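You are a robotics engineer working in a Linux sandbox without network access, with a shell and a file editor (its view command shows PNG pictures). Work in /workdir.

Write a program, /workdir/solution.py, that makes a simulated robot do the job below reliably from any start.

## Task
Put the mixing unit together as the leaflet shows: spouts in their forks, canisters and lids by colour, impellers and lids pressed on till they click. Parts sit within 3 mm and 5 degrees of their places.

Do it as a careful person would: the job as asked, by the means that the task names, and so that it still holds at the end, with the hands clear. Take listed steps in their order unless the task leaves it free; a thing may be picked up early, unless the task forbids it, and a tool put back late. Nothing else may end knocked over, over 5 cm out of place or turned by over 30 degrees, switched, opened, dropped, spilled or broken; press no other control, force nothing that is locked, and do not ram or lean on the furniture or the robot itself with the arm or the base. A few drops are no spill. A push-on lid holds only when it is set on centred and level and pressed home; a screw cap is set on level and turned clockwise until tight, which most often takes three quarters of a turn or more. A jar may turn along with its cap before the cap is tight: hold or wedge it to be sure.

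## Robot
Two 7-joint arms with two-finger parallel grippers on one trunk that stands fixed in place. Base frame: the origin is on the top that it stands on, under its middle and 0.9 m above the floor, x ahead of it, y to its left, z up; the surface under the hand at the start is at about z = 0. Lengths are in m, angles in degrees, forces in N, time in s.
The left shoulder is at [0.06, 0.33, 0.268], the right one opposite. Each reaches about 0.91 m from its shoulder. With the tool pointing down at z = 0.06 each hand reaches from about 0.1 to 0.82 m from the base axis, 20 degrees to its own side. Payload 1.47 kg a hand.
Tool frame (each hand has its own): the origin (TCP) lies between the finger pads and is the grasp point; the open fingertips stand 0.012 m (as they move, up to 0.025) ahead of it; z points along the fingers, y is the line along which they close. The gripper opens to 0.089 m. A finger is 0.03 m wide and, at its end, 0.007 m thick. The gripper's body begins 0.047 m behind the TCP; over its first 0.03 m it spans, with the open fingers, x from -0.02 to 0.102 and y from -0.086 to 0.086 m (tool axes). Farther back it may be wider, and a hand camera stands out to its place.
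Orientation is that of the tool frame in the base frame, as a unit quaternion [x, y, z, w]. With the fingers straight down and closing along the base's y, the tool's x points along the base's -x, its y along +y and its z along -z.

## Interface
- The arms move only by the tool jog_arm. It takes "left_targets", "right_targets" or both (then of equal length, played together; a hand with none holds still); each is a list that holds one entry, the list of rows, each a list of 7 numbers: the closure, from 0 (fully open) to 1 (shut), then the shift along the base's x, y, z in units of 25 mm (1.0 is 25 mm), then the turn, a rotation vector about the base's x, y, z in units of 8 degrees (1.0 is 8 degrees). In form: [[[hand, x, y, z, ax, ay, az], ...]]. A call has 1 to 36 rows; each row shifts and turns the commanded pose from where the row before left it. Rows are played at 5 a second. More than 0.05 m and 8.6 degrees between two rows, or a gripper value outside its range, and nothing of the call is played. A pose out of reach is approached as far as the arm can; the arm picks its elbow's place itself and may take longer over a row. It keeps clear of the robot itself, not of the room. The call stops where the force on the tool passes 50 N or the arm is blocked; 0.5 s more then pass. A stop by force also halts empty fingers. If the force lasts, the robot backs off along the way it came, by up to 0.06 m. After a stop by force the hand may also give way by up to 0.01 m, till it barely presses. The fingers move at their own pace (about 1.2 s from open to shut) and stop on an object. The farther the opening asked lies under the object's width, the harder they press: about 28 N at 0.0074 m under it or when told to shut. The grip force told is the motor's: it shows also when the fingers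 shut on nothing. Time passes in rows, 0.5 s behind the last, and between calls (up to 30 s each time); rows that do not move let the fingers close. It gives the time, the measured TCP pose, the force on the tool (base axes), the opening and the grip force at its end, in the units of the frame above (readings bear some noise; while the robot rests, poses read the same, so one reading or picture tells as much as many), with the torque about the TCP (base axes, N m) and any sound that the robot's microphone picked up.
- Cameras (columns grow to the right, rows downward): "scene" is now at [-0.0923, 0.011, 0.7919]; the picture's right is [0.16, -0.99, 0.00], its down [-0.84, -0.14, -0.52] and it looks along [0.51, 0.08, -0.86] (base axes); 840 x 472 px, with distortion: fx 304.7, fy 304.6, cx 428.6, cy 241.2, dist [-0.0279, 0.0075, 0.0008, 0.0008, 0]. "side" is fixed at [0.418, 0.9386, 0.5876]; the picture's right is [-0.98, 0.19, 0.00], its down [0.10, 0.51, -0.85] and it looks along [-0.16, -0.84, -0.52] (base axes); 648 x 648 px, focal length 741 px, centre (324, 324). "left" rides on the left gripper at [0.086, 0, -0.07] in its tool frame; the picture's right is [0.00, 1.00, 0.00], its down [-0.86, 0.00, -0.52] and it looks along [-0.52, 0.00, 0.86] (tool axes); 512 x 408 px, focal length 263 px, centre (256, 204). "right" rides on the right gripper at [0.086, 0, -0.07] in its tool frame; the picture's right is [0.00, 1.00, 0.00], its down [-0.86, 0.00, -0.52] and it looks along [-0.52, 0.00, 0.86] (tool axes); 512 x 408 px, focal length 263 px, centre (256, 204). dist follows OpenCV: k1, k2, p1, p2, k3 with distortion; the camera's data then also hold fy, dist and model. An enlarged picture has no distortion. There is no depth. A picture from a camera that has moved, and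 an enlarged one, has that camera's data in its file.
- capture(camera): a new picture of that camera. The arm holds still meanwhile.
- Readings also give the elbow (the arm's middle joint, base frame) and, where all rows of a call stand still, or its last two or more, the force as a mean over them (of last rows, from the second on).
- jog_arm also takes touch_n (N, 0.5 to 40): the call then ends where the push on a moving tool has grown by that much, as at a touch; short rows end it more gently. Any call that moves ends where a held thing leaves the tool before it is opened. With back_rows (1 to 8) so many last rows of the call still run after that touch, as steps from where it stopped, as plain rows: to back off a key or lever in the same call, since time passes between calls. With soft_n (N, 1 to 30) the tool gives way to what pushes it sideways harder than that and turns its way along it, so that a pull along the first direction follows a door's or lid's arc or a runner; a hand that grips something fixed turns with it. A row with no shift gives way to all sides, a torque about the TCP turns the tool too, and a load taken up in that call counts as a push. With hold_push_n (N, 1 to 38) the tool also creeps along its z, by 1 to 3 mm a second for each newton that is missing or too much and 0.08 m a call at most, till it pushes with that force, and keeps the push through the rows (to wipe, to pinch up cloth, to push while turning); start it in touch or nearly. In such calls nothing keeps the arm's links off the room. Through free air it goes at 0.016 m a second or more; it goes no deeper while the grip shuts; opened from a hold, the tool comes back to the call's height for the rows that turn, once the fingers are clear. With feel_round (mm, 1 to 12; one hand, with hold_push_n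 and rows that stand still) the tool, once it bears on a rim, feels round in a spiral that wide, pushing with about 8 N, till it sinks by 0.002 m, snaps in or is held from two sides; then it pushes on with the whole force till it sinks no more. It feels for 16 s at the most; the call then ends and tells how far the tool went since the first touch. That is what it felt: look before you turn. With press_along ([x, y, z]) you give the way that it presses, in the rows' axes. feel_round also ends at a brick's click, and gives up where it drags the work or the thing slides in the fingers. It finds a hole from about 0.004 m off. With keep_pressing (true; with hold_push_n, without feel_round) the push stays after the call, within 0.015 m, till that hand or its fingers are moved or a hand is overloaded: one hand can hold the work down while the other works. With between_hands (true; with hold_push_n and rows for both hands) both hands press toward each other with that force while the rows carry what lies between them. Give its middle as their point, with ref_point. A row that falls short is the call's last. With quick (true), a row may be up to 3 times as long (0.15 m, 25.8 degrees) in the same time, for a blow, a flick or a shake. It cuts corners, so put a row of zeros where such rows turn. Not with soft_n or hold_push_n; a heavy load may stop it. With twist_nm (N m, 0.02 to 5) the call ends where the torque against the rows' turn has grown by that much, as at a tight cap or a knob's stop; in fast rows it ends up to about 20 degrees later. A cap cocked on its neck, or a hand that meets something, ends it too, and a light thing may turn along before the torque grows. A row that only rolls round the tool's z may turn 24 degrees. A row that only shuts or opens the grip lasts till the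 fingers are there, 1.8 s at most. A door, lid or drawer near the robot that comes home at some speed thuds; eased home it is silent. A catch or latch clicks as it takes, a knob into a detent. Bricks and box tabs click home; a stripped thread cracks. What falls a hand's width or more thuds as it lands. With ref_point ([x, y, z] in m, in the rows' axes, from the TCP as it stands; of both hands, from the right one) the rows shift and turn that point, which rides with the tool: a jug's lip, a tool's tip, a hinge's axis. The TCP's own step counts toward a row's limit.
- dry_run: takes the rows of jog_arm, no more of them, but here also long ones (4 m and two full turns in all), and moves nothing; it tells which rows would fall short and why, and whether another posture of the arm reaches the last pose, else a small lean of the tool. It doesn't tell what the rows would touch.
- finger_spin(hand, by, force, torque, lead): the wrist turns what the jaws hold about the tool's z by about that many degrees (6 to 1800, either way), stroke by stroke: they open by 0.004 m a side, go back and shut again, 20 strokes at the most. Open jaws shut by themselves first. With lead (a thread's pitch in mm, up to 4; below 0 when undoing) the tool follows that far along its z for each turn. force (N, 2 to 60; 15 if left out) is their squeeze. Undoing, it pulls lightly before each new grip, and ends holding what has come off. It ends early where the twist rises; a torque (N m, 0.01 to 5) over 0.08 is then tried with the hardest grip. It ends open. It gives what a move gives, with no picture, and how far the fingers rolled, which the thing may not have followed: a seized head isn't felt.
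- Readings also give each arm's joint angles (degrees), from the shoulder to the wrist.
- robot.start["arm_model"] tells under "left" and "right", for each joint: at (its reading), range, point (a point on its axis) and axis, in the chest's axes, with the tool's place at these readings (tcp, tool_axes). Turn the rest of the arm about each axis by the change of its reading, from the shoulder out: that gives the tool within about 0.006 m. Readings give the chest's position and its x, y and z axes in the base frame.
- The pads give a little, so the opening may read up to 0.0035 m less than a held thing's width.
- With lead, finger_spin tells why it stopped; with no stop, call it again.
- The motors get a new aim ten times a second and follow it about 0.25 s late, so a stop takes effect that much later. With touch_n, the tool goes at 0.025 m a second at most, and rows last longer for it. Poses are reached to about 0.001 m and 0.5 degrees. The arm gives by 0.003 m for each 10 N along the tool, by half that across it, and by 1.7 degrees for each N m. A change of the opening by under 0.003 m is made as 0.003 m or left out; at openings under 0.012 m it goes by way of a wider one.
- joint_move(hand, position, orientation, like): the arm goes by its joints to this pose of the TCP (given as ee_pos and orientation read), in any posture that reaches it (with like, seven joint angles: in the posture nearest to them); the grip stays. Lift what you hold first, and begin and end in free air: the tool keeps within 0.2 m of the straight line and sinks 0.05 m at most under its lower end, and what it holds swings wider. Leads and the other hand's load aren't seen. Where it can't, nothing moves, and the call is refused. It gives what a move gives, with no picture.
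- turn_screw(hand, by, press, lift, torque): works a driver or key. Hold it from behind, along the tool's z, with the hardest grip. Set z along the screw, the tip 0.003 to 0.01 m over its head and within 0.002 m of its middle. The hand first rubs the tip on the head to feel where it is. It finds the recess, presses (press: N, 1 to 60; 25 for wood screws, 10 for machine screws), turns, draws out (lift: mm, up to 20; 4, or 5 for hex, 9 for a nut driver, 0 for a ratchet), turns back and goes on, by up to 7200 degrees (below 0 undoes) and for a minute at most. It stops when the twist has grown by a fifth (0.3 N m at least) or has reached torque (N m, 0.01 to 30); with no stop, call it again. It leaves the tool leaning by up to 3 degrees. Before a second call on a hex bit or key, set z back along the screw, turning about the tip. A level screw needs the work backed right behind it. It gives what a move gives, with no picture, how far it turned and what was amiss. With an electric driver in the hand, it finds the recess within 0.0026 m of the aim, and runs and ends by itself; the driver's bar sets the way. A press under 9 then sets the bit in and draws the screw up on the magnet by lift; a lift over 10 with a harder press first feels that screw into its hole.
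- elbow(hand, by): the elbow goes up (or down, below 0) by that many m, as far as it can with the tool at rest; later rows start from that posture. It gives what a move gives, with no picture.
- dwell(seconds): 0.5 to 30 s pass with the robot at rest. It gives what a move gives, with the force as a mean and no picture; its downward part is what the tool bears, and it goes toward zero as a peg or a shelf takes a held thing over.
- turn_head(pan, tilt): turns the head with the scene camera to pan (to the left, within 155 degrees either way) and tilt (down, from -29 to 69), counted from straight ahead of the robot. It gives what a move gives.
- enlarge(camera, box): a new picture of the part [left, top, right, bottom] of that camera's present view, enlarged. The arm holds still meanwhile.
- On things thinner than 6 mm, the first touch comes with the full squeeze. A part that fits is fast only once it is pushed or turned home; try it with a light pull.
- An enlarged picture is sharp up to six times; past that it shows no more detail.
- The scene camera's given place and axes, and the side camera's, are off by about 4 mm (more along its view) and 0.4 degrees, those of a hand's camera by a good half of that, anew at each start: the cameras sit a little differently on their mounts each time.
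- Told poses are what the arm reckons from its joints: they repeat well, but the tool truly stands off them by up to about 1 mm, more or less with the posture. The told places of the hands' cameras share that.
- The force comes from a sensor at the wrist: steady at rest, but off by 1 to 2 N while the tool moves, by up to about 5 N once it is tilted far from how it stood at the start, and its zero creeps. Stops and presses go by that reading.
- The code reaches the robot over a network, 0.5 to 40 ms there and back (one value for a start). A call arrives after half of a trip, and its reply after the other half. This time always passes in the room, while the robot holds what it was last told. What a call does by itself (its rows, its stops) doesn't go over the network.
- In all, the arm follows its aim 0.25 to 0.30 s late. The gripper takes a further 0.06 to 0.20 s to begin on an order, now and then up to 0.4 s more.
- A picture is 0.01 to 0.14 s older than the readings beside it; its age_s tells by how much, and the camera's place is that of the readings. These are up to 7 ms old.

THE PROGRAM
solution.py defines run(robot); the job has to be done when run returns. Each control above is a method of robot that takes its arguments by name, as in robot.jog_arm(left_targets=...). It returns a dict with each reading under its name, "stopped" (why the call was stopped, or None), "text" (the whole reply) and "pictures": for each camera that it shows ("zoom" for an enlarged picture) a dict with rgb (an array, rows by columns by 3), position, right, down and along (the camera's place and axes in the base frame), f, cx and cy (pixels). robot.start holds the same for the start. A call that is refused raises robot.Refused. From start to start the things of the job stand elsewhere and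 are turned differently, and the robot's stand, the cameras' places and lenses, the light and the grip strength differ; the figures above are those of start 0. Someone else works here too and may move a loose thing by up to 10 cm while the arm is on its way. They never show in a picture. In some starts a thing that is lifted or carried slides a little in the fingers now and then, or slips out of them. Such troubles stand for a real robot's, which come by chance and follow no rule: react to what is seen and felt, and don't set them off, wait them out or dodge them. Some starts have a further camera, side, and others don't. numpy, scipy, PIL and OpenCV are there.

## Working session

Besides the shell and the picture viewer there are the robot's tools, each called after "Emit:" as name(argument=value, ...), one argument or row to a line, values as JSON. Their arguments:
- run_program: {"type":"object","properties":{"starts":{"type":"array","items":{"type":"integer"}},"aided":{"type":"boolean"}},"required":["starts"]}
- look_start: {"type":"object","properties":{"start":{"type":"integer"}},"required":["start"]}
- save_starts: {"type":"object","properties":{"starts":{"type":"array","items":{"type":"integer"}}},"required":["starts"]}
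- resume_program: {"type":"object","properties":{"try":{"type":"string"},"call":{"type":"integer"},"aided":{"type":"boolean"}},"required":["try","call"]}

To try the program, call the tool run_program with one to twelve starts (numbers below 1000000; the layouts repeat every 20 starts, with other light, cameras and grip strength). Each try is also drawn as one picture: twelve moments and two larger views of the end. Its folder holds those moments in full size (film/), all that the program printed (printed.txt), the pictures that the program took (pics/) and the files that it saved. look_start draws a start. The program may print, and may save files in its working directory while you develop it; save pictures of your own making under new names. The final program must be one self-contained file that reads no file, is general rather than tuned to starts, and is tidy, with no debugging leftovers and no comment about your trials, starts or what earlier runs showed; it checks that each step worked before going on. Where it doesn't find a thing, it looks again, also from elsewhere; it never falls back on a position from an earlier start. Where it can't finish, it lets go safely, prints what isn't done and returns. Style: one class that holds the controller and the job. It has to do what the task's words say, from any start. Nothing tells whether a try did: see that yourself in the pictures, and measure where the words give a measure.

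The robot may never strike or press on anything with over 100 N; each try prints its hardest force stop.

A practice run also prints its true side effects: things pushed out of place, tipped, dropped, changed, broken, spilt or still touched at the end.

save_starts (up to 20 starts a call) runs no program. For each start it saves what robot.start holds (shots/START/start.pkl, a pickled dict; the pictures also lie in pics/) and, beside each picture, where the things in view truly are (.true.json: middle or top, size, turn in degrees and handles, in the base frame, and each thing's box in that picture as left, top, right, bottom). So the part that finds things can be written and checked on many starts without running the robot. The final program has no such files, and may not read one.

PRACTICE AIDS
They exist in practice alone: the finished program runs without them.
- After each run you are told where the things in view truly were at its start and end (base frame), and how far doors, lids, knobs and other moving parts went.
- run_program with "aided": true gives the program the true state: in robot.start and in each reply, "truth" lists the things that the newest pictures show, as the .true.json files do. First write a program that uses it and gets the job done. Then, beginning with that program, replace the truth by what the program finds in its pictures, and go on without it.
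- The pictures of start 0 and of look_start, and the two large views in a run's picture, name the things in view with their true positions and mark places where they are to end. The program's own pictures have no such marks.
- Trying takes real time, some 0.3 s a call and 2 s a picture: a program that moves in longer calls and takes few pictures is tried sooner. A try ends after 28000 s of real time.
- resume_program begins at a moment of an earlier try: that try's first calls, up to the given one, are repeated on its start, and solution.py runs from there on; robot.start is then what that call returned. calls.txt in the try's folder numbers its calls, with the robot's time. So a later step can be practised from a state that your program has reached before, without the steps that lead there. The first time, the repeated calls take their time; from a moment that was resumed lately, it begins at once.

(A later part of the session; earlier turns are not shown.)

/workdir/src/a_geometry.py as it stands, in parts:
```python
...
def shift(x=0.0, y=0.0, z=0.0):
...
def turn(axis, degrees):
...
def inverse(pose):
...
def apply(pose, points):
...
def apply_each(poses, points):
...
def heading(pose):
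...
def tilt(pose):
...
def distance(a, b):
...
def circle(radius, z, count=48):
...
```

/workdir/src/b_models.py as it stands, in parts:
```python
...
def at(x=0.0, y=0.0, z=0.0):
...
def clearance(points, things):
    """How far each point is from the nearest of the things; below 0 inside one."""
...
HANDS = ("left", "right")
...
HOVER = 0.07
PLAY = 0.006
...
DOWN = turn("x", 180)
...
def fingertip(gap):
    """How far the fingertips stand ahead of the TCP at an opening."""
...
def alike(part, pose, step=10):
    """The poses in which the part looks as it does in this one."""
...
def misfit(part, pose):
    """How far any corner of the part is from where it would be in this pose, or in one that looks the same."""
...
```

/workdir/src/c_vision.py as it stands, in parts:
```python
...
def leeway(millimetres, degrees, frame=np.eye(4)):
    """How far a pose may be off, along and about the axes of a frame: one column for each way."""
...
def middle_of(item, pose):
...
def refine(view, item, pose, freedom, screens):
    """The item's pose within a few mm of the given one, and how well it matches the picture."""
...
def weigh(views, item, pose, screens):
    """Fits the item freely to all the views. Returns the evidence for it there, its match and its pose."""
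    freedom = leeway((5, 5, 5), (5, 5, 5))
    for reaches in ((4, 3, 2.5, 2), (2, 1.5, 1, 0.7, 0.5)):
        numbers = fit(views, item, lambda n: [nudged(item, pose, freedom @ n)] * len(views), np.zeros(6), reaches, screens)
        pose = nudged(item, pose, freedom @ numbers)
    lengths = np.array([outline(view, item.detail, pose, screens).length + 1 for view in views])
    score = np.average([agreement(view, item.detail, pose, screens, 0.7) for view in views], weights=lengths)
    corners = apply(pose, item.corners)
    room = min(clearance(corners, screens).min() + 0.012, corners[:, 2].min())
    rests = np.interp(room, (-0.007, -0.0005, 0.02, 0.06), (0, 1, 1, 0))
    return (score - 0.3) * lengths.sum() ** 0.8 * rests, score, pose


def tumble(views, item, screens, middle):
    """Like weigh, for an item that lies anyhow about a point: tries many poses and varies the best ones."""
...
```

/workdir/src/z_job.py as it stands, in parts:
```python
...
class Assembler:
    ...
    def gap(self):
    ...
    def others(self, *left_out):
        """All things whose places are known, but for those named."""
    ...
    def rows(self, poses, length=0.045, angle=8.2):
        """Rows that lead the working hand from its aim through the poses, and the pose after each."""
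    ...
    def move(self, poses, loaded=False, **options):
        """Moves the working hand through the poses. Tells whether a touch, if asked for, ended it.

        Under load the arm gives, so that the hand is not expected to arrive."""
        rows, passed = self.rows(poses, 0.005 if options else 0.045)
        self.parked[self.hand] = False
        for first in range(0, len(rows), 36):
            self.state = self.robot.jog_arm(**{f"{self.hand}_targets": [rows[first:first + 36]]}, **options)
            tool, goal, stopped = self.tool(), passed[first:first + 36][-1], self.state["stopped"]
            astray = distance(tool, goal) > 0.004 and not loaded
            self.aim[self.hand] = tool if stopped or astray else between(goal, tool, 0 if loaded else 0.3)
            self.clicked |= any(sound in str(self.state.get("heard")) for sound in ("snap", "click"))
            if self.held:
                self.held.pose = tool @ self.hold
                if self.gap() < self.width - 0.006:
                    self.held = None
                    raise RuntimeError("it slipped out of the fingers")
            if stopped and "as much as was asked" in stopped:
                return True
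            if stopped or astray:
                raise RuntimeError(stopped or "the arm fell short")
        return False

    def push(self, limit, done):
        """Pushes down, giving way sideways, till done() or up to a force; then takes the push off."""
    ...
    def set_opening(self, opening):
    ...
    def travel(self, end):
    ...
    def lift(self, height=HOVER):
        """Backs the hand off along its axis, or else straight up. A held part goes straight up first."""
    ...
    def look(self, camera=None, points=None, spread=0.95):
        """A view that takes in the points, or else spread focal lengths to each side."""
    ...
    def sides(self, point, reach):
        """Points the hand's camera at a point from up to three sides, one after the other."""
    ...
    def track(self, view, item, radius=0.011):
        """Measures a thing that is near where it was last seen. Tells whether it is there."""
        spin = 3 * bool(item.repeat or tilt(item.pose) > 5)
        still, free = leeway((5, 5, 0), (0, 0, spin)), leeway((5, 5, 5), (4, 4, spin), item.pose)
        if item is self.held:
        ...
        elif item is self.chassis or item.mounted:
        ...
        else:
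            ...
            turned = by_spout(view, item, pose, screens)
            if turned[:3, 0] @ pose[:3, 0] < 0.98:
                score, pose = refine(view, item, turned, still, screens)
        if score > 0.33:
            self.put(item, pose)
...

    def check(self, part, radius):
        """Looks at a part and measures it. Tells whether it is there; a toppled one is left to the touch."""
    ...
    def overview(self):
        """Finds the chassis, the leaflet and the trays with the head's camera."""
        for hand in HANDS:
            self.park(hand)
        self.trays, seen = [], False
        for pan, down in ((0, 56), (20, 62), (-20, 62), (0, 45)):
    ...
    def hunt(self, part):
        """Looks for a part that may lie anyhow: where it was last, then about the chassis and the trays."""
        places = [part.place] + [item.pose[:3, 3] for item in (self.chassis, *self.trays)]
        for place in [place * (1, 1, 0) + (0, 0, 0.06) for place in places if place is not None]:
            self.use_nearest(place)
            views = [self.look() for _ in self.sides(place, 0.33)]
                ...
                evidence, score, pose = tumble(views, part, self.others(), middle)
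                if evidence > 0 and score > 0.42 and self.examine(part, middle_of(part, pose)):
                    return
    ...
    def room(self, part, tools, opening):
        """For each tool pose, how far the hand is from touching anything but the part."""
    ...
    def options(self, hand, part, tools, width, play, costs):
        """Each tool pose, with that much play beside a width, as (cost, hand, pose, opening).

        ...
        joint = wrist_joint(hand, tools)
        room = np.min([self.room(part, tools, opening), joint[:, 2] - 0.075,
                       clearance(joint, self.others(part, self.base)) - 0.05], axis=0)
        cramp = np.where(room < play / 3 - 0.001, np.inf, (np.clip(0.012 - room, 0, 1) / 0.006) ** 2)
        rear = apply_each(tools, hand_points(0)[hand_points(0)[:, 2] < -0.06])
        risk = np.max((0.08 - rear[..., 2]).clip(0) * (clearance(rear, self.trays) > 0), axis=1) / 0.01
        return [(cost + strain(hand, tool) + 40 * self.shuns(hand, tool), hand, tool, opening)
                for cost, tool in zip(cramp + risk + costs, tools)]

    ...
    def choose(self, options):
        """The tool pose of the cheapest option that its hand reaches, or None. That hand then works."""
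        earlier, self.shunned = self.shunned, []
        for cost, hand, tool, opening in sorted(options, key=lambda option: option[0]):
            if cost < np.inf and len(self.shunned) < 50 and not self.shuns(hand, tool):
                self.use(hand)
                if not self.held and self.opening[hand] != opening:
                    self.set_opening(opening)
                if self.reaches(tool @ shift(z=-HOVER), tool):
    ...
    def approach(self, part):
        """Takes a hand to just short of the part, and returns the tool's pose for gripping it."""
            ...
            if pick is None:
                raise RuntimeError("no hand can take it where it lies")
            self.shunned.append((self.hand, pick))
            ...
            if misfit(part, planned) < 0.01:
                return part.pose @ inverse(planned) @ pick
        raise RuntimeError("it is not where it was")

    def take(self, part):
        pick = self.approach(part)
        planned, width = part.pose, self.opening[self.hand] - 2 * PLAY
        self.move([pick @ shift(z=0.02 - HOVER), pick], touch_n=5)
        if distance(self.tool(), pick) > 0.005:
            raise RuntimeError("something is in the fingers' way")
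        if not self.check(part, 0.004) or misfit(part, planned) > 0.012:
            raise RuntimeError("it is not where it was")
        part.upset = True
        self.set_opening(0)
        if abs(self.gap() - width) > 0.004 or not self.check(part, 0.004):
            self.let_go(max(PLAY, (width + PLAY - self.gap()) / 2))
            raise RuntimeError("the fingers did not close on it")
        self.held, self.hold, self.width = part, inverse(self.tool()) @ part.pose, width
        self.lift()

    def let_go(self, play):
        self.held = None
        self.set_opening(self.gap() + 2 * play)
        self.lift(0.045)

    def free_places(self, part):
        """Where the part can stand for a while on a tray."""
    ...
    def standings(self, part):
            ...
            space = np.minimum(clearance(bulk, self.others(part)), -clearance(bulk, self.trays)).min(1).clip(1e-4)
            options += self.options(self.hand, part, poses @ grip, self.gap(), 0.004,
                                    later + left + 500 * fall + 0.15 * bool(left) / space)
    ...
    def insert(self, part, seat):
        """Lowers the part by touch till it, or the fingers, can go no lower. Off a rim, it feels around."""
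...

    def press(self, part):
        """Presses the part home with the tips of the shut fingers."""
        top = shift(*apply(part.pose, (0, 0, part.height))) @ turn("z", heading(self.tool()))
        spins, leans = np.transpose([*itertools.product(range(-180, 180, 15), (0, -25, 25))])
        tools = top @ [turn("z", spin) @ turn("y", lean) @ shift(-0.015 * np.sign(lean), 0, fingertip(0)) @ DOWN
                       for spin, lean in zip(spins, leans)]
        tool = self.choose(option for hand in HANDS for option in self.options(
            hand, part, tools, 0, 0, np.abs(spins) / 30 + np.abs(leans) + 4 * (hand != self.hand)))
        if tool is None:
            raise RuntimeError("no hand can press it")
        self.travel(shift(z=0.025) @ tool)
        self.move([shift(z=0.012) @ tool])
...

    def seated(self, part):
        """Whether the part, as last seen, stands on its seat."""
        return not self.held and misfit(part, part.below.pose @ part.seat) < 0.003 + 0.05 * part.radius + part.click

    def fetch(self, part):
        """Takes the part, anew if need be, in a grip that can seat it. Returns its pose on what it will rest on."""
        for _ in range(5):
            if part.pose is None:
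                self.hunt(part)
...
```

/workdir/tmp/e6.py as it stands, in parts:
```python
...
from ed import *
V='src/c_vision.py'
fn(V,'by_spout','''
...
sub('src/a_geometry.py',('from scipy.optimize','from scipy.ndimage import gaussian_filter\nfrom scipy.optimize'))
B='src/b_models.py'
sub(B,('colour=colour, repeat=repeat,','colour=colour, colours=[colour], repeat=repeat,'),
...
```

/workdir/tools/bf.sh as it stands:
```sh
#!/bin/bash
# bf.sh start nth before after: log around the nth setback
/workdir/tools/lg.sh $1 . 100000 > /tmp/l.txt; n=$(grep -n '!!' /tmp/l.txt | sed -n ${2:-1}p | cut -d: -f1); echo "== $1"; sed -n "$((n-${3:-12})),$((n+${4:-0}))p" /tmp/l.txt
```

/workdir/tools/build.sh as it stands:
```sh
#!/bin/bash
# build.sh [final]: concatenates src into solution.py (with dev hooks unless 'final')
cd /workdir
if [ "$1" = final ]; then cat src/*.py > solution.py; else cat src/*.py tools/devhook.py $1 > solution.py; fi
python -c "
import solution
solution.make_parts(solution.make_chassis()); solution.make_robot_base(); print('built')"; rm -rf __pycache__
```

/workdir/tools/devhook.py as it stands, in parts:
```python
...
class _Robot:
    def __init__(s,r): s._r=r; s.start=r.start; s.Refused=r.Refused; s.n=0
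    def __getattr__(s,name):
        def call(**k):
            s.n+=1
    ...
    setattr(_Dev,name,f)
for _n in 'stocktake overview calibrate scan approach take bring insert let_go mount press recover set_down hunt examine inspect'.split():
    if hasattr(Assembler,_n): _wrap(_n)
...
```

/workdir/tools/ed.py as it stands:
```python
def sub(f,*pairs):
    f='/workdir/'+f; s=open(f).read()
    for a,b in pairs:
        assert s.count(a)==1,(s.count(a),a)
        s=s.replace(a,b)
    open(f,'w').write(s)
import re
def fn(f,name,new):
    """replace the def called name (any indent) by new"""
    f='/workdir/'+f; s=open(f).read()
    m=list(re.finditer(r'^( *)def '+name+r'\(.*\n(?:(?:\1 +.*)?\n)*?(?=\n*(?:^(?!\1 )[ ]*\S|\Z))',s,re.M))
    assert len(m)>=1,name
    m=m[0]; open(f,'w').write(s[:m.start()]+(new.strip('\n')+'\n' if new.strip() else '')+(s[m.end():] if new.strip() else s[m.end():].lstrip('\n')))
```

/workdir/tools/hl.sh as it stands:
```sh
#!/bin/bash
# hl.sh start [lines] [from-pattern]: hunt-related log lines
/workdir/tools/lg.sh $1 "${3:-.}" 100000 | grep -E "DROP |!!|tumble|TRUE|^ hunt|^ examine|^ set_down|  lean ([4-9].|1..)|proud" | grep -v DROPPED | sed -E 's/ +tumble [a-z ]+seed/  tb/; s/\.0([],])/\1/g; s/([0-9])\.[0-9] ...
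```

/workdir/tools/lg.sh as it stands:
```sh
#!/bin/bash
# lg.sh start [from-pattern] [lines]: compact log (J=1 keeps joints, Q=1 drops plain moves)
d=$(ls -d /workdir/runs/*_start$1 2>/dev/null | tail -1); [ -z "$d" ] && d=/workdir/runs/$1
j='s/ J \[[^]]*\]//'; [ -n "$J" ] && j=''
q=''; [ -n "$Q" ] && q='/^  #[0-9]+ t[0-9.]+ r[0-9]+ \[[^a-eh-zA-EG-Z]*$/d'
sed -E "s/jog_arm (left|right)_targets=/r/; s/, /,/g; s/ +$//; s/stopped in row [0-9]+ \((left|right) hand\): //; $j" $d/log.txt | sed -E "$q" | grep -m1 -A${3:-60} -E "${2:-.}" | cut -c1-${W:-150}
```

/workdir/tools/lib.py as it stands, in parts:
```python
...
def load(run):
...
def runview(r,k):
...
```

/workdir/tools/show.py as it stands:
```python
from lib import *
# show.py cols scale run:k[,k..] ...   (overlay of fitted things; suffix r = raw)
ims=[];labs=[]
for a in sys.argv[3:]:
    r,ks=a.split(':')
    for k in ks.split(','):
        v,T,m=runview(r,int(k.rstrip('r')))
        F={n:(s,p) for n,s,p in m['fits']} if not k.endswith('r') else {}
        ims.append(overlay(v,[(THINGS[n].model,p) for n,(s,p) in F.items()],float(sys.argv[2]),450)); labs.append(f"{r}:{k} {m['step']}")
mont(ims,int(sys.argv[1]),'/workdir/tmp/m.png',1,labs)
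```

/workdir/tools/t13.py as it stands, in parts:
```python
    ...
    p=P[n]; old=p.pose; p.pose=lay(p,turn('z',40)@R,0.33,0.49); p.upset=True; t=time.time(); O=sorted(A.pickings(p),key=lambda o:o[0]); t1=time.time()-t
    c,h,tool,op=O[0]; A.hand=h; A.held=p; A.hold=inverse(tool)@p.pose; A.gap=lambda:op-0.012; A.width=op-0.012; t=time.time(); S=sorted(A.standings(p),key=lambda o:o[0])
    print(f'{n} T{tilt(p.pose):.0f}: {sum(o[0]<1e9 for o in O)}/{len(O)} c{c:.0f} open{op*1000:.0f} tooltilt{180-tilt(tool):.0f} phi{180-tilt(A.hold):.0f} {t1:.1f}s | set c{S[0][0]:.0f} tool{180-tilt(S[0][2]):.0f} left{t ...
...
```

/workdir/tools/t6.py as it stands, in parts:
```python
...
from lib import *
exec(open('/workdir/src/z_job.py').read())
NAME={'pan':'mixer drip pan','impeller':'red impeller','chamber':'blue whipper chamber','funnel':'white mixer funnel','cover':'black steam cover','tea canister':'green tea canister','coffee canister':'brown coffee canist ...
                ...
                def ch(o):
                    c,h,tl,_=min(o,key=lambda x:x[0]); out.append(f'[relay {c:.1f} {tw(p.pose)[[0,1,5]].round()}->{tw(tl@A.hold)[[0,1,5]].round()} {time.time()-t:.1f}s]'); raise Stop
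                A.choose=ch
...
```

```bash
cd /workdir && tools/hl.sh 79 16 "DROP coffee chamber"; Q=1 tools/bf.sh 67 2 12 0 | cut -c1-120; tools/hl.sh 70 8 DROP;  tools/bf.sh 70 2 4 0
```

```text
 DROP coffee chamber (254,42,139 h180 t0)
 hunt coffee chamber left
  tb [230,67,70] ev 79 0.79 (229,51,64 h-172 t89) T90 15.5s
 examine coffee chamber left
  tb [226,72,64] ev 206 0.73 (228,51,63 h-172 t89) T90 17.6s
    TRUE [0.208,0.07,0.053] yaw -173 tilt 90 mine [0.2262,0.0721,0.0636]
    lean 70
 set_down coffee chamber left
 hunt coffee chamber left
  tb [202,-247,38] ev 95 0.80 (201,-238,4 h-37 t0) T0 13.6s
 examine coffee chamber right
  tb [202,-238,26] ev 290 0.81 (201,-238,4 h-37 t0) T0 19.2s
    TRUE [0.218,-0.251,0.025] yaw 52 tilt 0 mine [0.2014,-0.2381,0.0252]
 DROP tea funnel (292,-211,111 h-0 t0)
 hunt tea funnel left
  tb [284,-223,34] ev 85 0.75 (293,-212,4 h147 t0) T0 6.3s
== 67
  #182 t333.0 r16 touch_n=6 [252.0,59.9,102.0] F [-0.2,-0.4,-0.8] g 0.0464
  #183 pic 44 left f313
    reg coffee chamber 0.60 d [-0.0 0.0 -0.0 -0.0 0.0 0.1]
    reg chassis 0.76 d [0.3 0.8 0.0 0.0 0.0 -0.3]
 insert coffee chamber left
  #184 t336.9 r6 touch_n=4 [251.4,60.0,91.1] F [0.2,-0.5,-0.5] g 0.0464 TOUCH
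  #189 t341.5 r6 touch_n=4 [250.5,59.7,90.6] F [0.6,-0.1,-0.1] g 0.0464 TOUCH
  #194 t346.1 r6 touch_n=4 [253.8,59.2,91.0] F [0.4,-0.6,-0.5] g 0.0464 TOUCH
  #200 t351.4 r6 touch_n=4 [251.4,58.2,92.4] F [1.0,0.1,0.1] g 0.0464 TOUCH
  #206 t356.9 r6 touch_n=4 [252.7,60.1,89.4] F [0.5,-0.2,0.0] g 0.0464 TOUCH
  #212 t361.8 r6 touch_n=4 [248.9,60.2,100.8] F [2.8,0.1,-0.3] g 0.0464 TOUCH
  #218 t367.4 r7 touch_n=4 [254.4,59.0,91.6] F [0.1,0.1,-0.2] g 0.0464 TOUCH
 !! it does not go onto its seat
 DROP coffee impeller (250,-14,148 h-96 t0)
 hunt coffee impeller left
  tb [222,-11,14] ev 27 0.67 (228,-6,17 h-57 t69) T110 5.6s
 examine coffee impeller left
  tb [219,-11,13] ev 90 0.69 (228,-6,18 h-54 t67) T113 7.5s
    TRUE [0.219,-0.011,0.014] yaw 76 tilt 113 mine [0.2193,-0.0109,0.0143]
 !! something is in the fingers' way
 hunt coffee impeller left
== 70
  #146 pic 34 left f873
    reg coffee impeller 0.83 d [-0.6 -0.0 0.4 0.1 -0.2 0.1]
    pick left (218.0,-12.2,40.9 h26.3 t52.9) polar [  0.44 -91.34 117.59]
  #147 t260.3 r15 touch_n=5 [183.7,-34.1,73.2] F [0.1,-1.6,1.1] g 0.0428 TOUCH
 !! something is in the fingers' way
```

```bash
cd /workdir && export OMP_NUM_THREADS=1; tools/lg.sh 79 "DROP coffee chamber" 140 | grep -A32 "bring coffee chamber" | cut -c1-125; J=1 tools/lg.sh 70 "#145 " 5 | grep "#14[57]"; J=1 tools/lg.sh 60 "#84 " 5 | grep "#8[46]"; tools/bf.sh 60 3 2 0; tools/bf.sh 70 3 2 0; tools/hl.sh 60 60 "#199" | head -8;  tools/hl.sh 66 12
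```

```text
 bring coffee chamber left
  #401 t884.5 r22 [252.9,9.8,180.4] F [-0.4,0.4,-0.6] g 0.0468
  #402 pic 99 left f269
    reg coffee chamber 0.79 d [0.0 0.0 -0.0 -0.0 -0.0 -0.1]
    reg chassis 0.56 d [0.3 -0.5 0.0 0.0 0.0 0.2]
  #403 t889.6 r16 touch_n=6 [252.8,10.1,101.8] F [0.4,-0.5,-0.4] g 0.0468
  #404 pic 100 left f311
    reg coffee chamber 0.71 d [-0.0 0.0 0.0 0.0 0.0 0.0]
    reg chassis 0.47 d [0.0 -0.2 0.0 0.0 0.0 0.1]
 insert coffee chamber left
  #405 t894.2 r6 touch_n=4 [253.4,9.6,82.1] F [0.0,-0.2,0.3] g 0.0468 TOUCH
  #406 t894.9 r1 [253.4,9.6,82.1] F [-0.1,-0.3,-0.1] g 0.0468
    height 0.43
 let_go  left
  #407 t896.1 r1 [253.4,9.6,82.0] F [0.0,-0.5,-0.3] g 0.0547
  #409 t897.2 r3 [252.9,10.3,127.5] F [-0.2,-0.1,-0.4] g 0.0547
  #410 pic 101 left f402
    reg coffee chamber 0.86 d [-0.6 0.9 0.0 0.0 0.0 -0.1]
MOUNT TEA FUNNEL left
 take tea funnel left
 approach tea funnel left
  #411 t904.3 r24 [249.3,658.4,300.4] F [0.3,-0.3,-0.3] g 0.0887
  #412 t905.6 r1 [249.6,-658.5,299.6] F [-0.2,0.7,-0.3] g 0.0668
  #414 t909.8 r18 [291.7,-210.6,113.7] F [-0.2,0.8,-0.2] g 0.0668
  #415 pic 102 right f514
    reg tea funnel 0.89 d [0.1 -0.3 0.0 0.0 0.0 0.0]
    pick right (292.8,-211.4,44.3 h70.0 t0.0) polar [ 0.26 26.98 43.02]
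  #416 t913.4 r15 touch_n=5 [293.1,-210.7,44.8] F [-0.4,1.1,-0.1] g 0.0668
  #417 pic 103 right f375
    reg tea funnel 0.86 d [0.0 0.0 0.0 0.0 0.0 0.0]
  #418 t915.2 r1 [292.6,-211.0,44.4] F [-0.4,0.7,0.4] g 0.0547
  #419 pic 104 right f373
    reg tea funnel 0.81 d [-0.3 0.1 0.0 0.0 0.0 0.0]
  #145 t258.5 r10 [171.2,-41.8,83.5] F [0.4,-1.7,-0.3] g 0.0428 J [50,34,50,119,-57,95,160]
  #147 t260.3 r15 touch_n=5 [183.7,-34.1,73.2] F [0.1,-1.6,1.1] g 0.0428 J [49,34,49,121,-58,92,161] TOUCH
  #84 t189.9 r29 [211.5,354.7,109.5] F [0.2,-0.5,0.4] g 0.06 J [5,-67,-52,175,-26,74,-103]
  #86 t191.5 r16 touch_n=5 [211.1,350.2,99.1] F [-0.2,-0.3,1.4] g 0.06 J [4,-66,-53,177,-27,72,-104] TOUCH
== 60
    pick left (203.1,280.0,38.0 h83.7 t20.0) polar [  0.19 -45.02 128.75]
  #132 t282.7 r14 touch_n=5 [203.1,272.2,57.6] F [-0.2,-0.5,-0.3] g 0.06 TOUCH
 !! something is in the fingers' way
== 70
    pick right (217.3,-11.9,41.3 h28.6 t53.2) polar [  0.22  94.08 -65.44]
  #194 t326.3 r14 touch_n=5 [183.6,-30.3,72.2] F [-0.2,0.5,2.5] g 0.0432 TOUCH
 !! something is in the fingers' way
 !! it does not go home
 hunt pan right
  tb [295,117,74] ev 483 0.86 (310,119,11 h10 t4) T4 9.8s
 examine pan left
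  tb [311,120,22] ev 958 0.81 (310,119,11 h10 t2) T3 10.5s
    TRUE [0.311,0.12,0.022] yaw -79 tilt 3 mine [0.3108,0.1196,0.0214]
 !! no hand can take it where it lies
 hunt pan left
 set_down pan right
 !! it slipped out of the fingers
 hunt pan left
  tb [197,311,30] ev 323 0.69 (186,303,7 h149 t12) T13 10.6s
 examine pan left
  tb [189,302,17] ev 857 0.80 (187,302,7 h149 t10) T11 12.4s
    TRUE [0.189,0.301,0.018] yaw -121 tilt 11 mine [0.1889,0.3012,0.0171]
 DROP pan (196,79,130 h175 t1)
 hunt pan left
  tb [133,104,34] ev 68 0.90 (115,99,20 h-6 t3) T177 10.5s
 examine pan left
  tb [169,80,90] ev 16 0.58 (178,58,20 h-179 t2) T177 9.9s
```

```bash
cd /workdir && export OMP_NUM_THREADS=1; tools/lg.sh 79 "DROP tea chamber" 260 | grep -E "DROP|!!|tumble|TRUE|disc |MOUNT|pick|height" | cut -c1-120 | head -24; cd tools; python show.py 3 0.9 60:43,44,46 67:43,44 60:22
```

```text
 DROP tea chamber (265.0,43.3,148.5 h179.8 t0.1)
 !! DROPPED
    disc coffee lid 0.65 (315.0,431.2,4.0 h172.5 t0.0) 0.6s
MOUNT TEA CHAMBER left
    tumble tea chamber seed [213.0,-93.0,62.0] ev 75 0.77 (207.5,-101.8,4.4 h-125.9 t0.8) T1 15.9s
    tumble tea chamber seed [207.0,-102.0,25.0] ev 264 0.88 (206.3,-101.7,3.8 h-125.6 t0.3) T0 18.7s
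    TRUE [0.194,-0.118,0.025] yaw -36.0 tilt 0 mine [0.2063,-0.1017,0.0248]
    pick left (206.1,-101.1,46.4 h-125.7 t0.0) polar [  0.46 -71.28 -54.47]
    height -0.16
MOUNT COFFEE CHAMBER left
 !! it is not where it was
    disc coffee lid 0.67 (315.3,432.1,4.0 h170.4 t0.0) 0.6s
MOUNT COFFEE CHAMBER left
    tumble coffee chamber seed [123.0,-2.0,162.0] ev -0 0.09 (135.2,29.1,172.5 h59.8 t86.4) T94 17.0s
    tumble coffee chamber seed [95.0,26.0,138.0] ev -28 0.11 (46.4,41.7,126.3 h85.9 t90.0) T90 15.2s
    tumble coffee chamber seed [251.0,86.0,110.0] ev 51 0.81 (251.2,110.5,39.8 h179.6 t0.3) T0 15.2s
    tumble coffee chamber seed [251.0,111.0,61.0] ev 148 0.64 (251.5,110.3,39.8 h-180.0 t0.1) T0 19.2s
    TRUE [0.231,0.11,0.061] yaw -90.0 tilt 0 mine [0.2515,0.1103,0.0608]
    pick right (251.7,109.9,82.3 h179.8 t0.0) polar [  0.48  66.46 113.36]
 DROP coffee chamber (254.2,42.6,139.1 h180.0 t0.1)
 !! DROPPED
    disc coffee lid 0.67 (315.0,431.2,4.0 h172.4 t0.0) 0.6s
MOUNT COFFEE CHAMBER left
    tumble coffee chamber seed [230.0,67.0,70.0] ev 79 0.79 (229.1,51.1,64.2 h-172.5 t89.8) T90 15.5s
```

View /workdir/tmp/m.png

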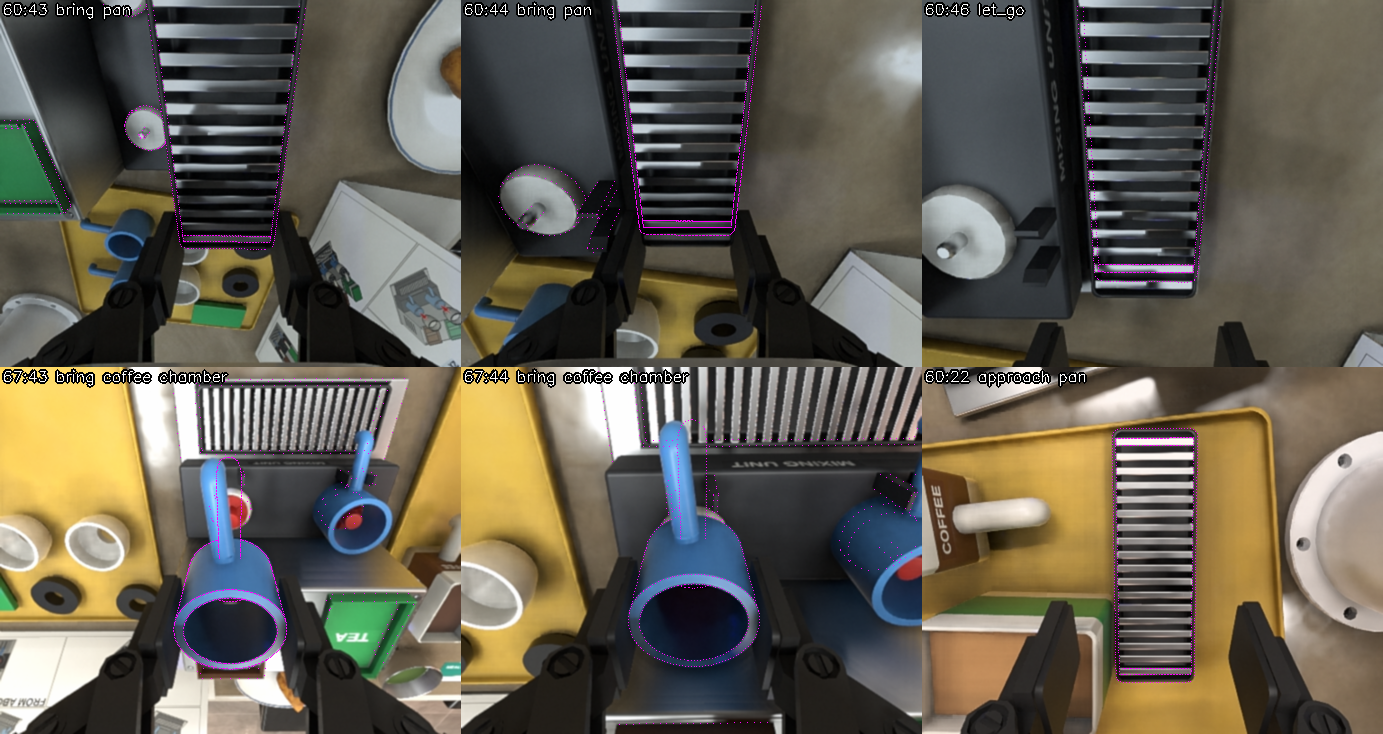

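```bash
cd /workdir && export OMP_NUM_THREADS=1 && cd tools && python - <<'E'
from ed import *
M='src/b_models.py'; J='src/z_job.py'; V='src/c_vision.py'
sub(V,('''    return (score - 0.3) * lengths.sum() ** 0.8 * rests, score, pose
''','''    known = any(other.kind == item.kind and np.linalg.norm(middle_of(other, other.pose) - middle_of(item, pose)) < 0.009
                for other in screens)
    return (score - 0.3) * lengths.sum() ** 0.8 * rests * (not known), score, pose
'''))
sub(J,('''            if turned[:3, 0] @ pose[:3, 0] < 0.98:
                score, pose = refine(view, item, turned, still, screens)
''','''            other = refine(view, item, turned, still, screens)
            if other[0] > score + 0.03 or turned[:3, 0] @ pose[:3, 0] < 0.98:
                score, pose = other
'''),
('''        places = [part.place] + [item.pose[:3, 3] for item in (self.chassis, *self.trays)]
        for place in [place * (1, 1, 0) + (0, 0, 0.06) for place in places if place is not None]:
''','''        last = (self.chassis.pose[:3, 3] if part.place is None else part.place)[:2]
        places = np.array([last, *itertools.product((0.05, 0.3, 0.55), (-0.5, -0.17, 0.17, 0.5))])
        for place in np.insert(places[np.linalg.norm(places - last, axis=1).argsort()], 2, 0.06, axis=1):
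'''),
('where it was last, then about the chassis and the trays.','where it was last, then ever farther off.'),
('''        room = np.min([self.room(part, tools, opening), joint[:, 2] - 0.075,
                       clearance(joint, self.others(part, self.base)) - 0.05], axis=0)
''','''        room = np.minimum(joint[:, 2] - 0.075, clearance(joint, self.others(part, self.base)) - 0.05)
        for back in (0, 0.03, 0.06):
            free = room > -0.001
            room[free] = np.minimum(room[free], self.room(part, tools[free] @ shift(z=-back), opening))
'''),
('as (cost, hand, pose, opening).','as (cost, hand, pose, width, opening).'),
('hand, tool, opening)\n','hand, tool, width, opening)\n'),
('''        for cost, hand, tool, opening in sorted''','''        for cost, hand, tool, width, opening in sorted'''),
('''                if not self.held and self.opening[hand] != opening:
''','''                self.width = self.width if self.held else width
                if not self.held and self.opening[hand] != opening:
'''),
('''                for hand in HANDS:
                    options += self.options(hand, part, part.pose @ tools, width, PLAY, costs + 48)
''','''                for hand, (play, cost) in itertools.product(HANDS, ((PLAY, 48), (PLAY / 2, 60))):
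                    options += self.options(hand, part, part.pose @ tools, width, play, costs + cost)
'''),
('''                raise RuntimeError("no hand can take it where it lies")''','''                self.drag(part)
                raise RuntimeError("no hand could take it where it lay")'''),
('poses @ grip, self.gap(), 0.004','poses @ grip, self.width, 0.004'),
('rows, passed = self.rows(poses, 0.005 if options else 0.045)','rows, passed = self.rows(poses, min(options["touch_n"] * 0.0008, 0.005) if options else 0.045)'))
fn(J,'take','''
    def take(self, part):
        pick = self.approach(part)
        planned, opening = part.pose, self.opening[self.hand]
        for _ in range(2):
            if not self.move([pick], touch_n=5) or distance(self.tool(), pick) < 0.005:
                break
        else:
            raise RuntimeError("something is in the fingers' way")
        if not self.check(part, 0.004) or misfit(part, planned) > 0.012:
            raise RuntimeError("it is not where it was")
        part.upset = True
        self.set_opening(0)
        if abs(self.gap() - self.width) > 0.004 or not self.check(part, 0.004):
            self.let_go(max(0.002, (opening - self.gap()) / 2))
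            raise RuntimeError("the fingers did not close on it")
        self.held, self.hold = part, inverse(self.tool()) @ part.pose
        self.lift()
''')
sub(J,('''                return part.pose @ inverse(planned) @ pick
''','''                pick = part.pose @ inverse(planned) @ pick
                self.move([pick @ shift(z=0.02 - HOVER)], touch_n=6)
                return pick
'''),
('''    def free_places(self, part):''','''    def touch(self, part, point):
        """Sets the tips of the shut fingers on the part. Returns the tool's pose that has them at the point."""
        spins, leans = np.transpose([*itertools.product(range(-180, 180, 15), (0, -25, 25))])
        tools = shift(*point) @ [turn("z", heading(self.tool()) + spin) @ turn("y", lean)
                                 @ shift(-0.015 * np.sign(lean), 0, fingertip(0)) @ DOWN
                                 for spin, lean in zip(spins, leans)]
        tool = self.choose(option for hand in HANDS for option in self.options(
            hand, part, tools, 0, 0, np.abs(spins) / 30 + np.abs(leans) + 4 * (hand != self.hand)))
        if tool is None:
            raise RuntimeError("no hand can get at it")
        self.travel(shift(z=0.025) @ tool)
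        self.move([shift(z=0.01) @ tool])
        self.move([shift(z=-0.005) @ tool], touch_n=3)
        return tool

    def drag(self, part):
        """With fingertips on its top, draws a part toward its seat if that is near, or else into the open."""
        corners = apply(part.pose, part.corners)
        top = corners[corners[:, 2] > corners[:, 2].max() - 0.002].mean(0)
        top[:2] += (middle_of(part, part.pose) - top)[:2] / 4
        seats = alike(part, part.below.pose @ part.seat) @ inverse(part.pose)
        way = min(apply_each(seats, top[None])[:, 0] - top, key=np.linalg.norm)
        if np.linalg.norm(way) > 0.03 or tilt(part.pose) > 30:
            way = max(circle(0.035, 0, 12), key=lambda step: clearance(corners + step, self.others(part)).mean())
        part.upset = True
        self.touch(part, top)
        start = shift(z=-0.002) @ self.tool()
        self.move([start], loaded=True)
        self.move([shift(*way[:2]) @ start], loaded=True, touch_n=15)
        self.move([shift(z=0.03) @ self.aim[self.hand]])

    def free_places(self, part):'''))
fn(J,'press','''
    def press(self, part):
        """Presses the part home. Without a click, the height at which it stays tells."""
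        tool = self.touch(part, apply(part.pose, (0, 0, part.height)))
        self.push(41 if part.click else 8, lambda: self.clicked)
        proud = (self.tool() - tool + part.pose - part.below.pose @ part.seat)[2, 3]
        self.move([shift(z=0.04) @ tool])
        self.proud = proud
        if not self.clicked and abs(proud) > (part.click / 2 or 0.002):
            raise RuntimeError("it does not go home")
''')
fn(J,'seated','''
    def seated(self, part):
        """Whether the part, as last seen, stands on its seat."""
        seat = part.below.pose @ part.seat
        proud = apply(inverse(seat) @ part.pose, part.corners)[:, 2].max() - part.height
        return (not self.held and proud < 0.0028 + part.click
                and misfit(part, seat) < 0.003 + 0.05 * part.radius + part.click)
''')
sub('tools/devhook.py',('hunt examine inspect','hunt examine inspect drag'))
E
python t6.py 0 7 13 19; cd ..; tools/build.sh; grep -n "" runs/024_start60/calls.txt | sed -n '199,201p' | cut -c1-100; tools/lg.sh 66 "set_down pan" 8 | cut -c1-140; tools/lg.sh 66 "DROP pan" 200 | grep -A14 -m1 examine | cut -c1-170
```

```text
built
199:199 397.9 s jog_arm
200:200 397.9 s dry_run
201:201 399.1 s jog_arm
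 set_down pan right
  #51 t112.5 r36 [156.1,255.0,145.1] F [-0.8,0.1,0.0] g 0.0109 the held thing left the tool
 !! it slipped out of the fingers
 recover pan right
  #53 t113.8 r3 [179.3,239.7,209.2] F [-0.7,0.1,-0.2] g 0.0
 stocktake  right
 scan  right
  #54 t123.0 r36 [311.6,-629.6,289.4] F [-0.1,0.1,-0.1] g 0.0888
  #55 t124.3 r3 [250.1,-659.3,299.7] F [-0.1,0.3,0.0] g 0.0888
 examine pan left
  #113 t239.7 r6 [169.4,122.2,180.0] F [0.3,-0.3,0.0] g 0.0888
  #114 pic 30 left f530
    tumble pan seed [169.0,80.0,90.0] ev 16 0.58 (178.9,58.7,20.3 h-179.2 t2.8) T177 9.9s
 examine pan left
  #116 t256.7 r32 [123.1,75.2,180.0] F [0.3,-0.1,0.0] g 0.0888
  #117 pic 31 left f516
  #119 t261.4 r20 [202.8,5.5,180.2] F [0.4,-0.1,-0.2] g 0.0888
  #120 pic 32 left f532
  #122 t265.2 r16 [227.9,91.3,179.5] F [0.1,-0.1,0.1] g 0.0888
  #123 pic 33 left f557
    tumble pan seed [179.0,59.0,10.0] ev -0 0.14 (180.5,54.7,-9.4 h179.9 t1.2) T1 10.4s
    tumble pan seed [113.0,36.0,30.0] ev 0 0.63 (114.5,98.3,-2.8 h170.9 t83.4) T97 8.5s
    tumble pan seed [121.0,168.0,6.0] ev 68 0.89 (115.4,99.2,20.6 h173.3 t2.7) T177 9.3s
 examine pan leftTraceback (most recent call last):
  File "/workdir/tools/t6.py", line 21, in <module>
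    t=time.time(); c,h,tool,_=min(A.pickings(p),key=lambda o:o[0]); out.append(f'{c:.0f}{h[0]}'); A.hand=h
                   ^^^^^^^^^^
ValueError: too many values to unpack (expected 4)
```

```bash
cd /workdir && export OMP_NUM_THREADS=1 && cd tools && python - <<'E'
from ed import *
J='src/z_job.py'
fn(J,'examine','''
    def examine(self, part, middle, wide):
        """Finds how a part lies about a point, from close views or else the wide ones. Tells whether it is there."""
        around = middle + 1.3 * part.radius * np.r_[np.eye(3), -np.eye(3)]
        close = [self.look(points=around) for _ in self.sides(middle, 0.28)]
        evidence, score, pose = tumble((close + wide)[:3], part, self.others(), middle)
        if evidence > 0 and score > 0.5:
            part.pose = pose if tilt(pose) > 2 else shift(*pose[:3, 3]) @ turn("z", heading(pose))
        return part.pose is not None
''')
sub(J,('self.examine(part, middle_of(part, pose))','self.examine(part, middle_of(part, pose), views)'))
sub('tools/t6.py',('c,h,tool,_=','c,h,tool,*_='),('c,h,tl,_=','c,h,tl,*_='))
sub('tools/t13.py',('c,h,tool,op=','c,h,tool,_,op='))
E
time python t6.py 0 7 13 19 6; cd ..; tools/build.sh
```

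```text
0 22r 4r 2r 1r 1r 1r 1r 2r 2r 1l 5r 3r 5l
7 13l 5l 2r 1r 1r 1r 1r 2r 2r 5l 5l 4r 4l
13 18r 9r 3r 1r 2l 1l 1r 2r 2r 6l 3l 4r 4l
19 13l 6l 4r 2l 2l 1l 1r 2r 2r 6l 3l 4r 4l
6 17r 5r 3r 1r 2l 1l 1r 2r 2r 6l 3l 4r 4l
built
real	1m4.569s
user	1m4.362s
sys	0m0.092s
```

Emit:
resume_program(
  try="024_start60",
  call=199,
  aided=true,
)

```text
start 60: the program ran to its end; ended at 408 s after 3 calls; force stops 0; side effects: none; picture: runs/025_start60/film.png
truly, at the start (base frame, m): mixer chassis middle [0.222, 0.113, 0.063], turned 101.0 degrees; mixer drip pan middle [0.195, 0.36, 0.014], turned -90.0 degrees; blue whipper chamber middle [0.204, -0.08, 0.025], turned -90.0 degrees; white mixer funnel middle [0.293, -0.075, 0.023], turned -90.0 degrees; black steam cover middle [0.38, -0.075, 0.012], turned -90.0 degrees; green tea canister middle [0.306, 0.367, 0.039], turned 82.0 degrees; blue whipper chamber middle [0.204, -0.165, 0.025], turned -90.0 degrees; white mixer funnel middle [0.293, -0.162, 0.023], turned -90.0 degrees; black steam cover middle [0.38, -0.162, 0.012], turned -90.0 degrees; brown coffee canister middle [0.331, 0.293, 0.039], turned -90.0 degrees; red impeller middle [0.212, -0.255, 0.015], turned -45.0 degrees; green canister lid middle [0.36, -0.25, 0.012], turned -90.0 degrees; red impeller middle [0.265, -0.247, 0.015], turned -90.0 degrees; brown canister lid middle [0.317, 0.456, 0.012], turned 77.0 degrees; mixing unit leaflet middle [0.555, -0.18, 0.133], turned -90.0 degrees; yellow draining tray middle [0.28, -0.16, 0.006], turned -90.0 degrees
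truly, at the end (base frame, m): mixer chassis middle [0.222, 0.113, 0.063], turned 100.0 degrees; mixer drip pan middle [0.311, 0.12, 0.022], turned -79.0 degrees; blue whipper chamber middle [0.204, -0.08, 0.025], turned -90.0 degrees; white mixer funnel middle [0.293, -0.075, 0.023], turned -90.0 degrees; black steam cover middle [0.38, -0.075, 0.012], turned -90.0 degrees; green tea canister middle [0.306, 0.367, 0.039], turned 83.0 degrees; blue whipper chamber middle [0.204, -0.165, 0.025], turned -90.0 degrees; white mixer funnel middle [0.293, -0.162, 0.023], turned -90.0 degrees; black steam cover middle [0.38, -0.162, 0.012], turned -90.0 degrees; brown coffee canister middle [0.331, 0.293, 0.039], turned -90.0 degrees; red impeller middle [0.212, -0.255, 0.015], turned -45.0 degrees; green canister lid middle [0.36, -0.25, 0.012], turned -90.0 degrees; red impeller middle [0.265, -0.247, 0.015], turned -90.0 degrees; brown canister lid middle [0.317, 0.456, 0.012], turned 77.0 degrees; chai jug middle [0.25, 0.691, 0.05], turned 90.0 degrees; sugar cube middle [0.243, 0.836, 0.01], turned 90.0 degrees
CRASH
```

```bash
cd /workdir && tail -5 runs/025_start60/log.txt | cut -c1-200; python - <<'E'
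import pickle
for i in (0,5,9):
    s=pickle.load(open(f'shots/{i}/start.pkl','rb'))
    print({c:(p['rgb'].shape,round(p['f'],1),p['cx'],p['cy']) for c,p in s['pictures'].items() if c!='side'})
E
```

```text
    whole = make_view(self.robot.start["pictures"][camera])
                      ~~~~~~~~~~~~~~~~~~~~~~~~~~~~^^^^^^^^
KeyError: 'scene'

END mounted 0 sim 408.1 real 14 cpu 1
{'scene': ((472, 840, 3), 304.7, 428.6, 241.2), 'right': ((408, 512, 3), 263.1, 256.0, 204.0), 'left': ((408, 512, 3), 263.1, 256.0, 204.0)}
{'scene': ((472, 840, 3), 341.5, 428.6, 241.2), 'right': ((408, 512, 3), 263.1, 256.0, 204.0), 'left': ((408, 512, 3), 263.1, 256.0, 204.0)}
{'scene': ((472, 840, 3), 329.9, 428.6, 241.2), 'right': ((408, 512, 3), 263.1, 256.0, 204.0), 'left': ((408, 512, 3), 263.1, 256.0, 204.0)}
```

```bash
cd /workdir/tools && python - <<'E'
from ed import *
sub('tools/devhook.py',("def __init__(s,r): s._r=r; s.start=r.start; s.Refused=r.Refused; s.n=0","""def __init__(s,r):
        s._r=r; s.start=dict(r.start); s.Refused=r.Refused; s.n=0
        if 'scene' not in s.start['pictures']: s.start['pictures']={c:r.capture(camera=c)['pictures'][c] for c in ('scene','left','right')}"""))
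E
cd ..; tools/build.sh
```

```text
built
```

Emit:
resume_program(
  try="024_start60",
  call=199,
  aided=true,
)

```text
start 60: the program ran to its end; ended at 1102 s after 442 calls; force stops 0; side effects: none; picture: runs/026_start60/film.png
truly, at the start (base frame, m): mixer chassis middle [0.222, 0.113, 0.063], turned 101.0 degrees; mixer drip pan middle [0.195, 0.36, 0.014], turned -90.0 degrees; blue whipper chamber middle [0.204, -0.08, 0.025], turned -90.0 degrees; white mixer funnel middle [0.293, -0.075, 0.023], turned -90.0 degrees; black steam cover middle [0.38, -0.075, 0.012], turned -90.0 degrees; green tea canister middle [0.306, 0.367, 0.039], turned 82.0 degrees; blue whipper chamber middle [0.204, -0.165, 0.025], turned -90.0 degrees; white mixer funnel middle [0.293, -0.162, 0.023], turned -90.0 degrees; black steam cover middle [0.38, -0.162, 0.012], turned -90.0 degrees; brown coffee canister middle [0.331, 0.293, 0.039], turned -90.0 degrees; red impeller middle [0.212, -0.255, 0.015], turned -45.0 degrees; green canister lid middle [0.36, -0.25, 0.012], turned -90.0 degrees; red impeller middle [0.265, -0.247, 0.015], turned -90.0 degrees; brown canister lid middle [0.317, 0.456, 0.012], turned 77.0 degrees; mixing unit leaflet middle [0.555, -0.18, 0.133], turned -90.0 degrees; yellow draining tray middle [0.28, -0.16, 0.006], turned -90.0 degrees
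truly, at the end (base frame, m): mixer chassis middle [0.222, 0.113, 0.063], turned 100.0 degrees; mixer drip pan middle [0.309, 0.129, 0.018], turned -79.0 degrees; blue whipper chamber middle [0.252, 0.169, 0.061], turned 100.0 degrees; white mixer funnel middle [0.232, 0.166, 0.093], turned -79.0 degrees; black steam cover middle [0.233, 0.166, 0.114], turned -79.0 degrees; green tea canister middle [0.193, 0.057, 0.151], turned 100.0 degrees; blue whipper chamber middle [0.27, 0.072, 0.061], turned 101.0 degrees; white mixer funnel middle [0.25, 0.067, 0.093], turned -109.0 degrees; black steam cover middle [0.25, 0.067, 0.114], turned -79.0 degrees; brown coffee canister middle [0.175, 0.154, 0.151], turned 100.0 degrees; red impeller middle [0.249, 0.067, 0.059], turned -35.0 degrees; green canister lid middle [0.169, 0.052, 0.188], turned -80.0 degrees; red impeller middle [0.231, 0.165, 0.059], turned 11.0 degrees; brown canister lid middle [0.151, 0.15, 0.188], turned 100.0 degrees; chai jug middle [0.25, 0.691, 0.05], turned 90.0 degrees; sugar cube middle [0.243, 0.836, 0.01], turned 90.0 degrees
pan: no hand could take it where it lay
```

```bash
cd /workdir/tools && export OMP_NUM_THREADS=1 && cat rp.sh sl.sh; cat > t16.py <<'E'
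# still vs moved scores for held pans
from lib import *
for d in sorted(glob.glob('/workdir/runs/02[234]_*')):
    r=os.path.basename(d)
    if not os.path.exists(d+'/pics.pkl'): continue
    P=load(r); out=[]
    for k,m in enumerate(P):
        if m['held']=='pan' and m['fits']:
            v,T,m=runview(r,k); it=T.pop('pan'); scr=list(T.values()); tool=m['tool']
            still, free = leeway((0.2, 0.3, 0), (0, 0, 0), tool), leeway((4, 0.3, 4), (0.3, 2, 0), tool)
            a=refine(v,it,it.pose,still,scr)[0]; b=[refine(v,it,it.pose@at(0,y),free,scr)[0] for y in (-8,0,8)]
            out.append(f'{k}[{(inverse(tool)@it.pose)[0,3]*1000:.0f}] {a:.2f} '+'/'.join(f'{x:.2f}'[2:] for x in b))
    print(r[1:3]+r[9:],' | '.join(out))
E
python t16.py
```

```text
#!/bin/bash
# rp.sh "runsA" "runsB" [a=>b...]: two replays in parallel, merged table
cd /workdir/tools; export OMP_NUM_THREADS=1; a=$1; b=$2; shift 2
OUT=a python replay.py "$@" $a & OUT=b python replay.py "$@" $b; wait; python replay.py
#!/bin/bash
cd /workdir/tools; export OMP_NUM_THREADS=1
OUT=a python sl.py "$@" 021_start44 021_start48 020_start2 & OUT=b python sl.py "$@" 021_start51 021_start53 020_start9; wait; python sl.py
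2260 13[-84] 0.82 80/84/57 | 14[-84] 0.77 78/79/60
2261 13[-19] 0.88 77/89/71 | 14[-19] 0.80 78/90/59
2263 13[0] 0.78 55/80/69 | 14[0] 0.77 60/80/66
2264 16[10] 0.15 70/79/39 | 17[11] 0.75 68/76/56
2266 13[-4] 0.63 73/65/61 | 14[-4] 0.65 61/63/56
2267 13[19] 0.81 68/83/45 | 14[19] 0.80 69/79/47
2270 13[19] 0.76 69/77/47 | 14[19] 0.81 69/75/50
2272 13[21] 0.58 51/55/36 | 14[21] 0.57 51/56/23
2274 13[-19] 0.86 75/85/66 | 14[-19] 0.85 76/85/70
2275 13[-19] 0.82 77/84/64 | 14[-19] 0.77 77/88/59
2277 13[-10] 0.81 54/81/63 | 14[-10] 0.64 46/72/61
2279 13[-19] 0.91 79/91/66 | 14[-19] 0.88 77/89/61
2360 
2361 25[-0] 0.75 56/81/73 | 26[0] 0.78 58/76/56
2363 27[-0] 0.77 55/77/67 | 28[-0] 0.78 61/81/65
2366 25[0] 0.83 62/81/69 | 26[0] 0.87 66/87/74
2374 14[-19] 0.87 74/85/70 | 15[-19] 0.83 74/85/62
2379 14[-19] 0.90 77/91/67 | 15[-19] 0.89 78/89/68
2460 43[69] 0.82 73/83/61 | 44[69] 0.59 74/82/58 | 45[76] 0.74 75/73/80
2463 27[-1] 0.26 66/64/41 | 28[-1] 0.83 64/81/59
2464 28[34] 0.88 79/89/56 | 32[0] 0.74 59/75/62 | 33[0] 0.70 54/76/64 | 34[0] 0.78 64/82/67 | 46[0] 0.73 59/77/64 | 47[0] 0.76 61/81/63
2467 14[-19] 0.28 46/81/80 | 15[-21] 0.76 60/80/77
2470 14[18] 0.76 69/80/47 | 15[18] 0.74 69/82/47
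2472 14[-2] 0.66 60/69/41 | 15[-2] 0.57 55/63/43
2479 14[-19] 0.90 78/91/67 | 15[-19] 0.87 77/89/66
```

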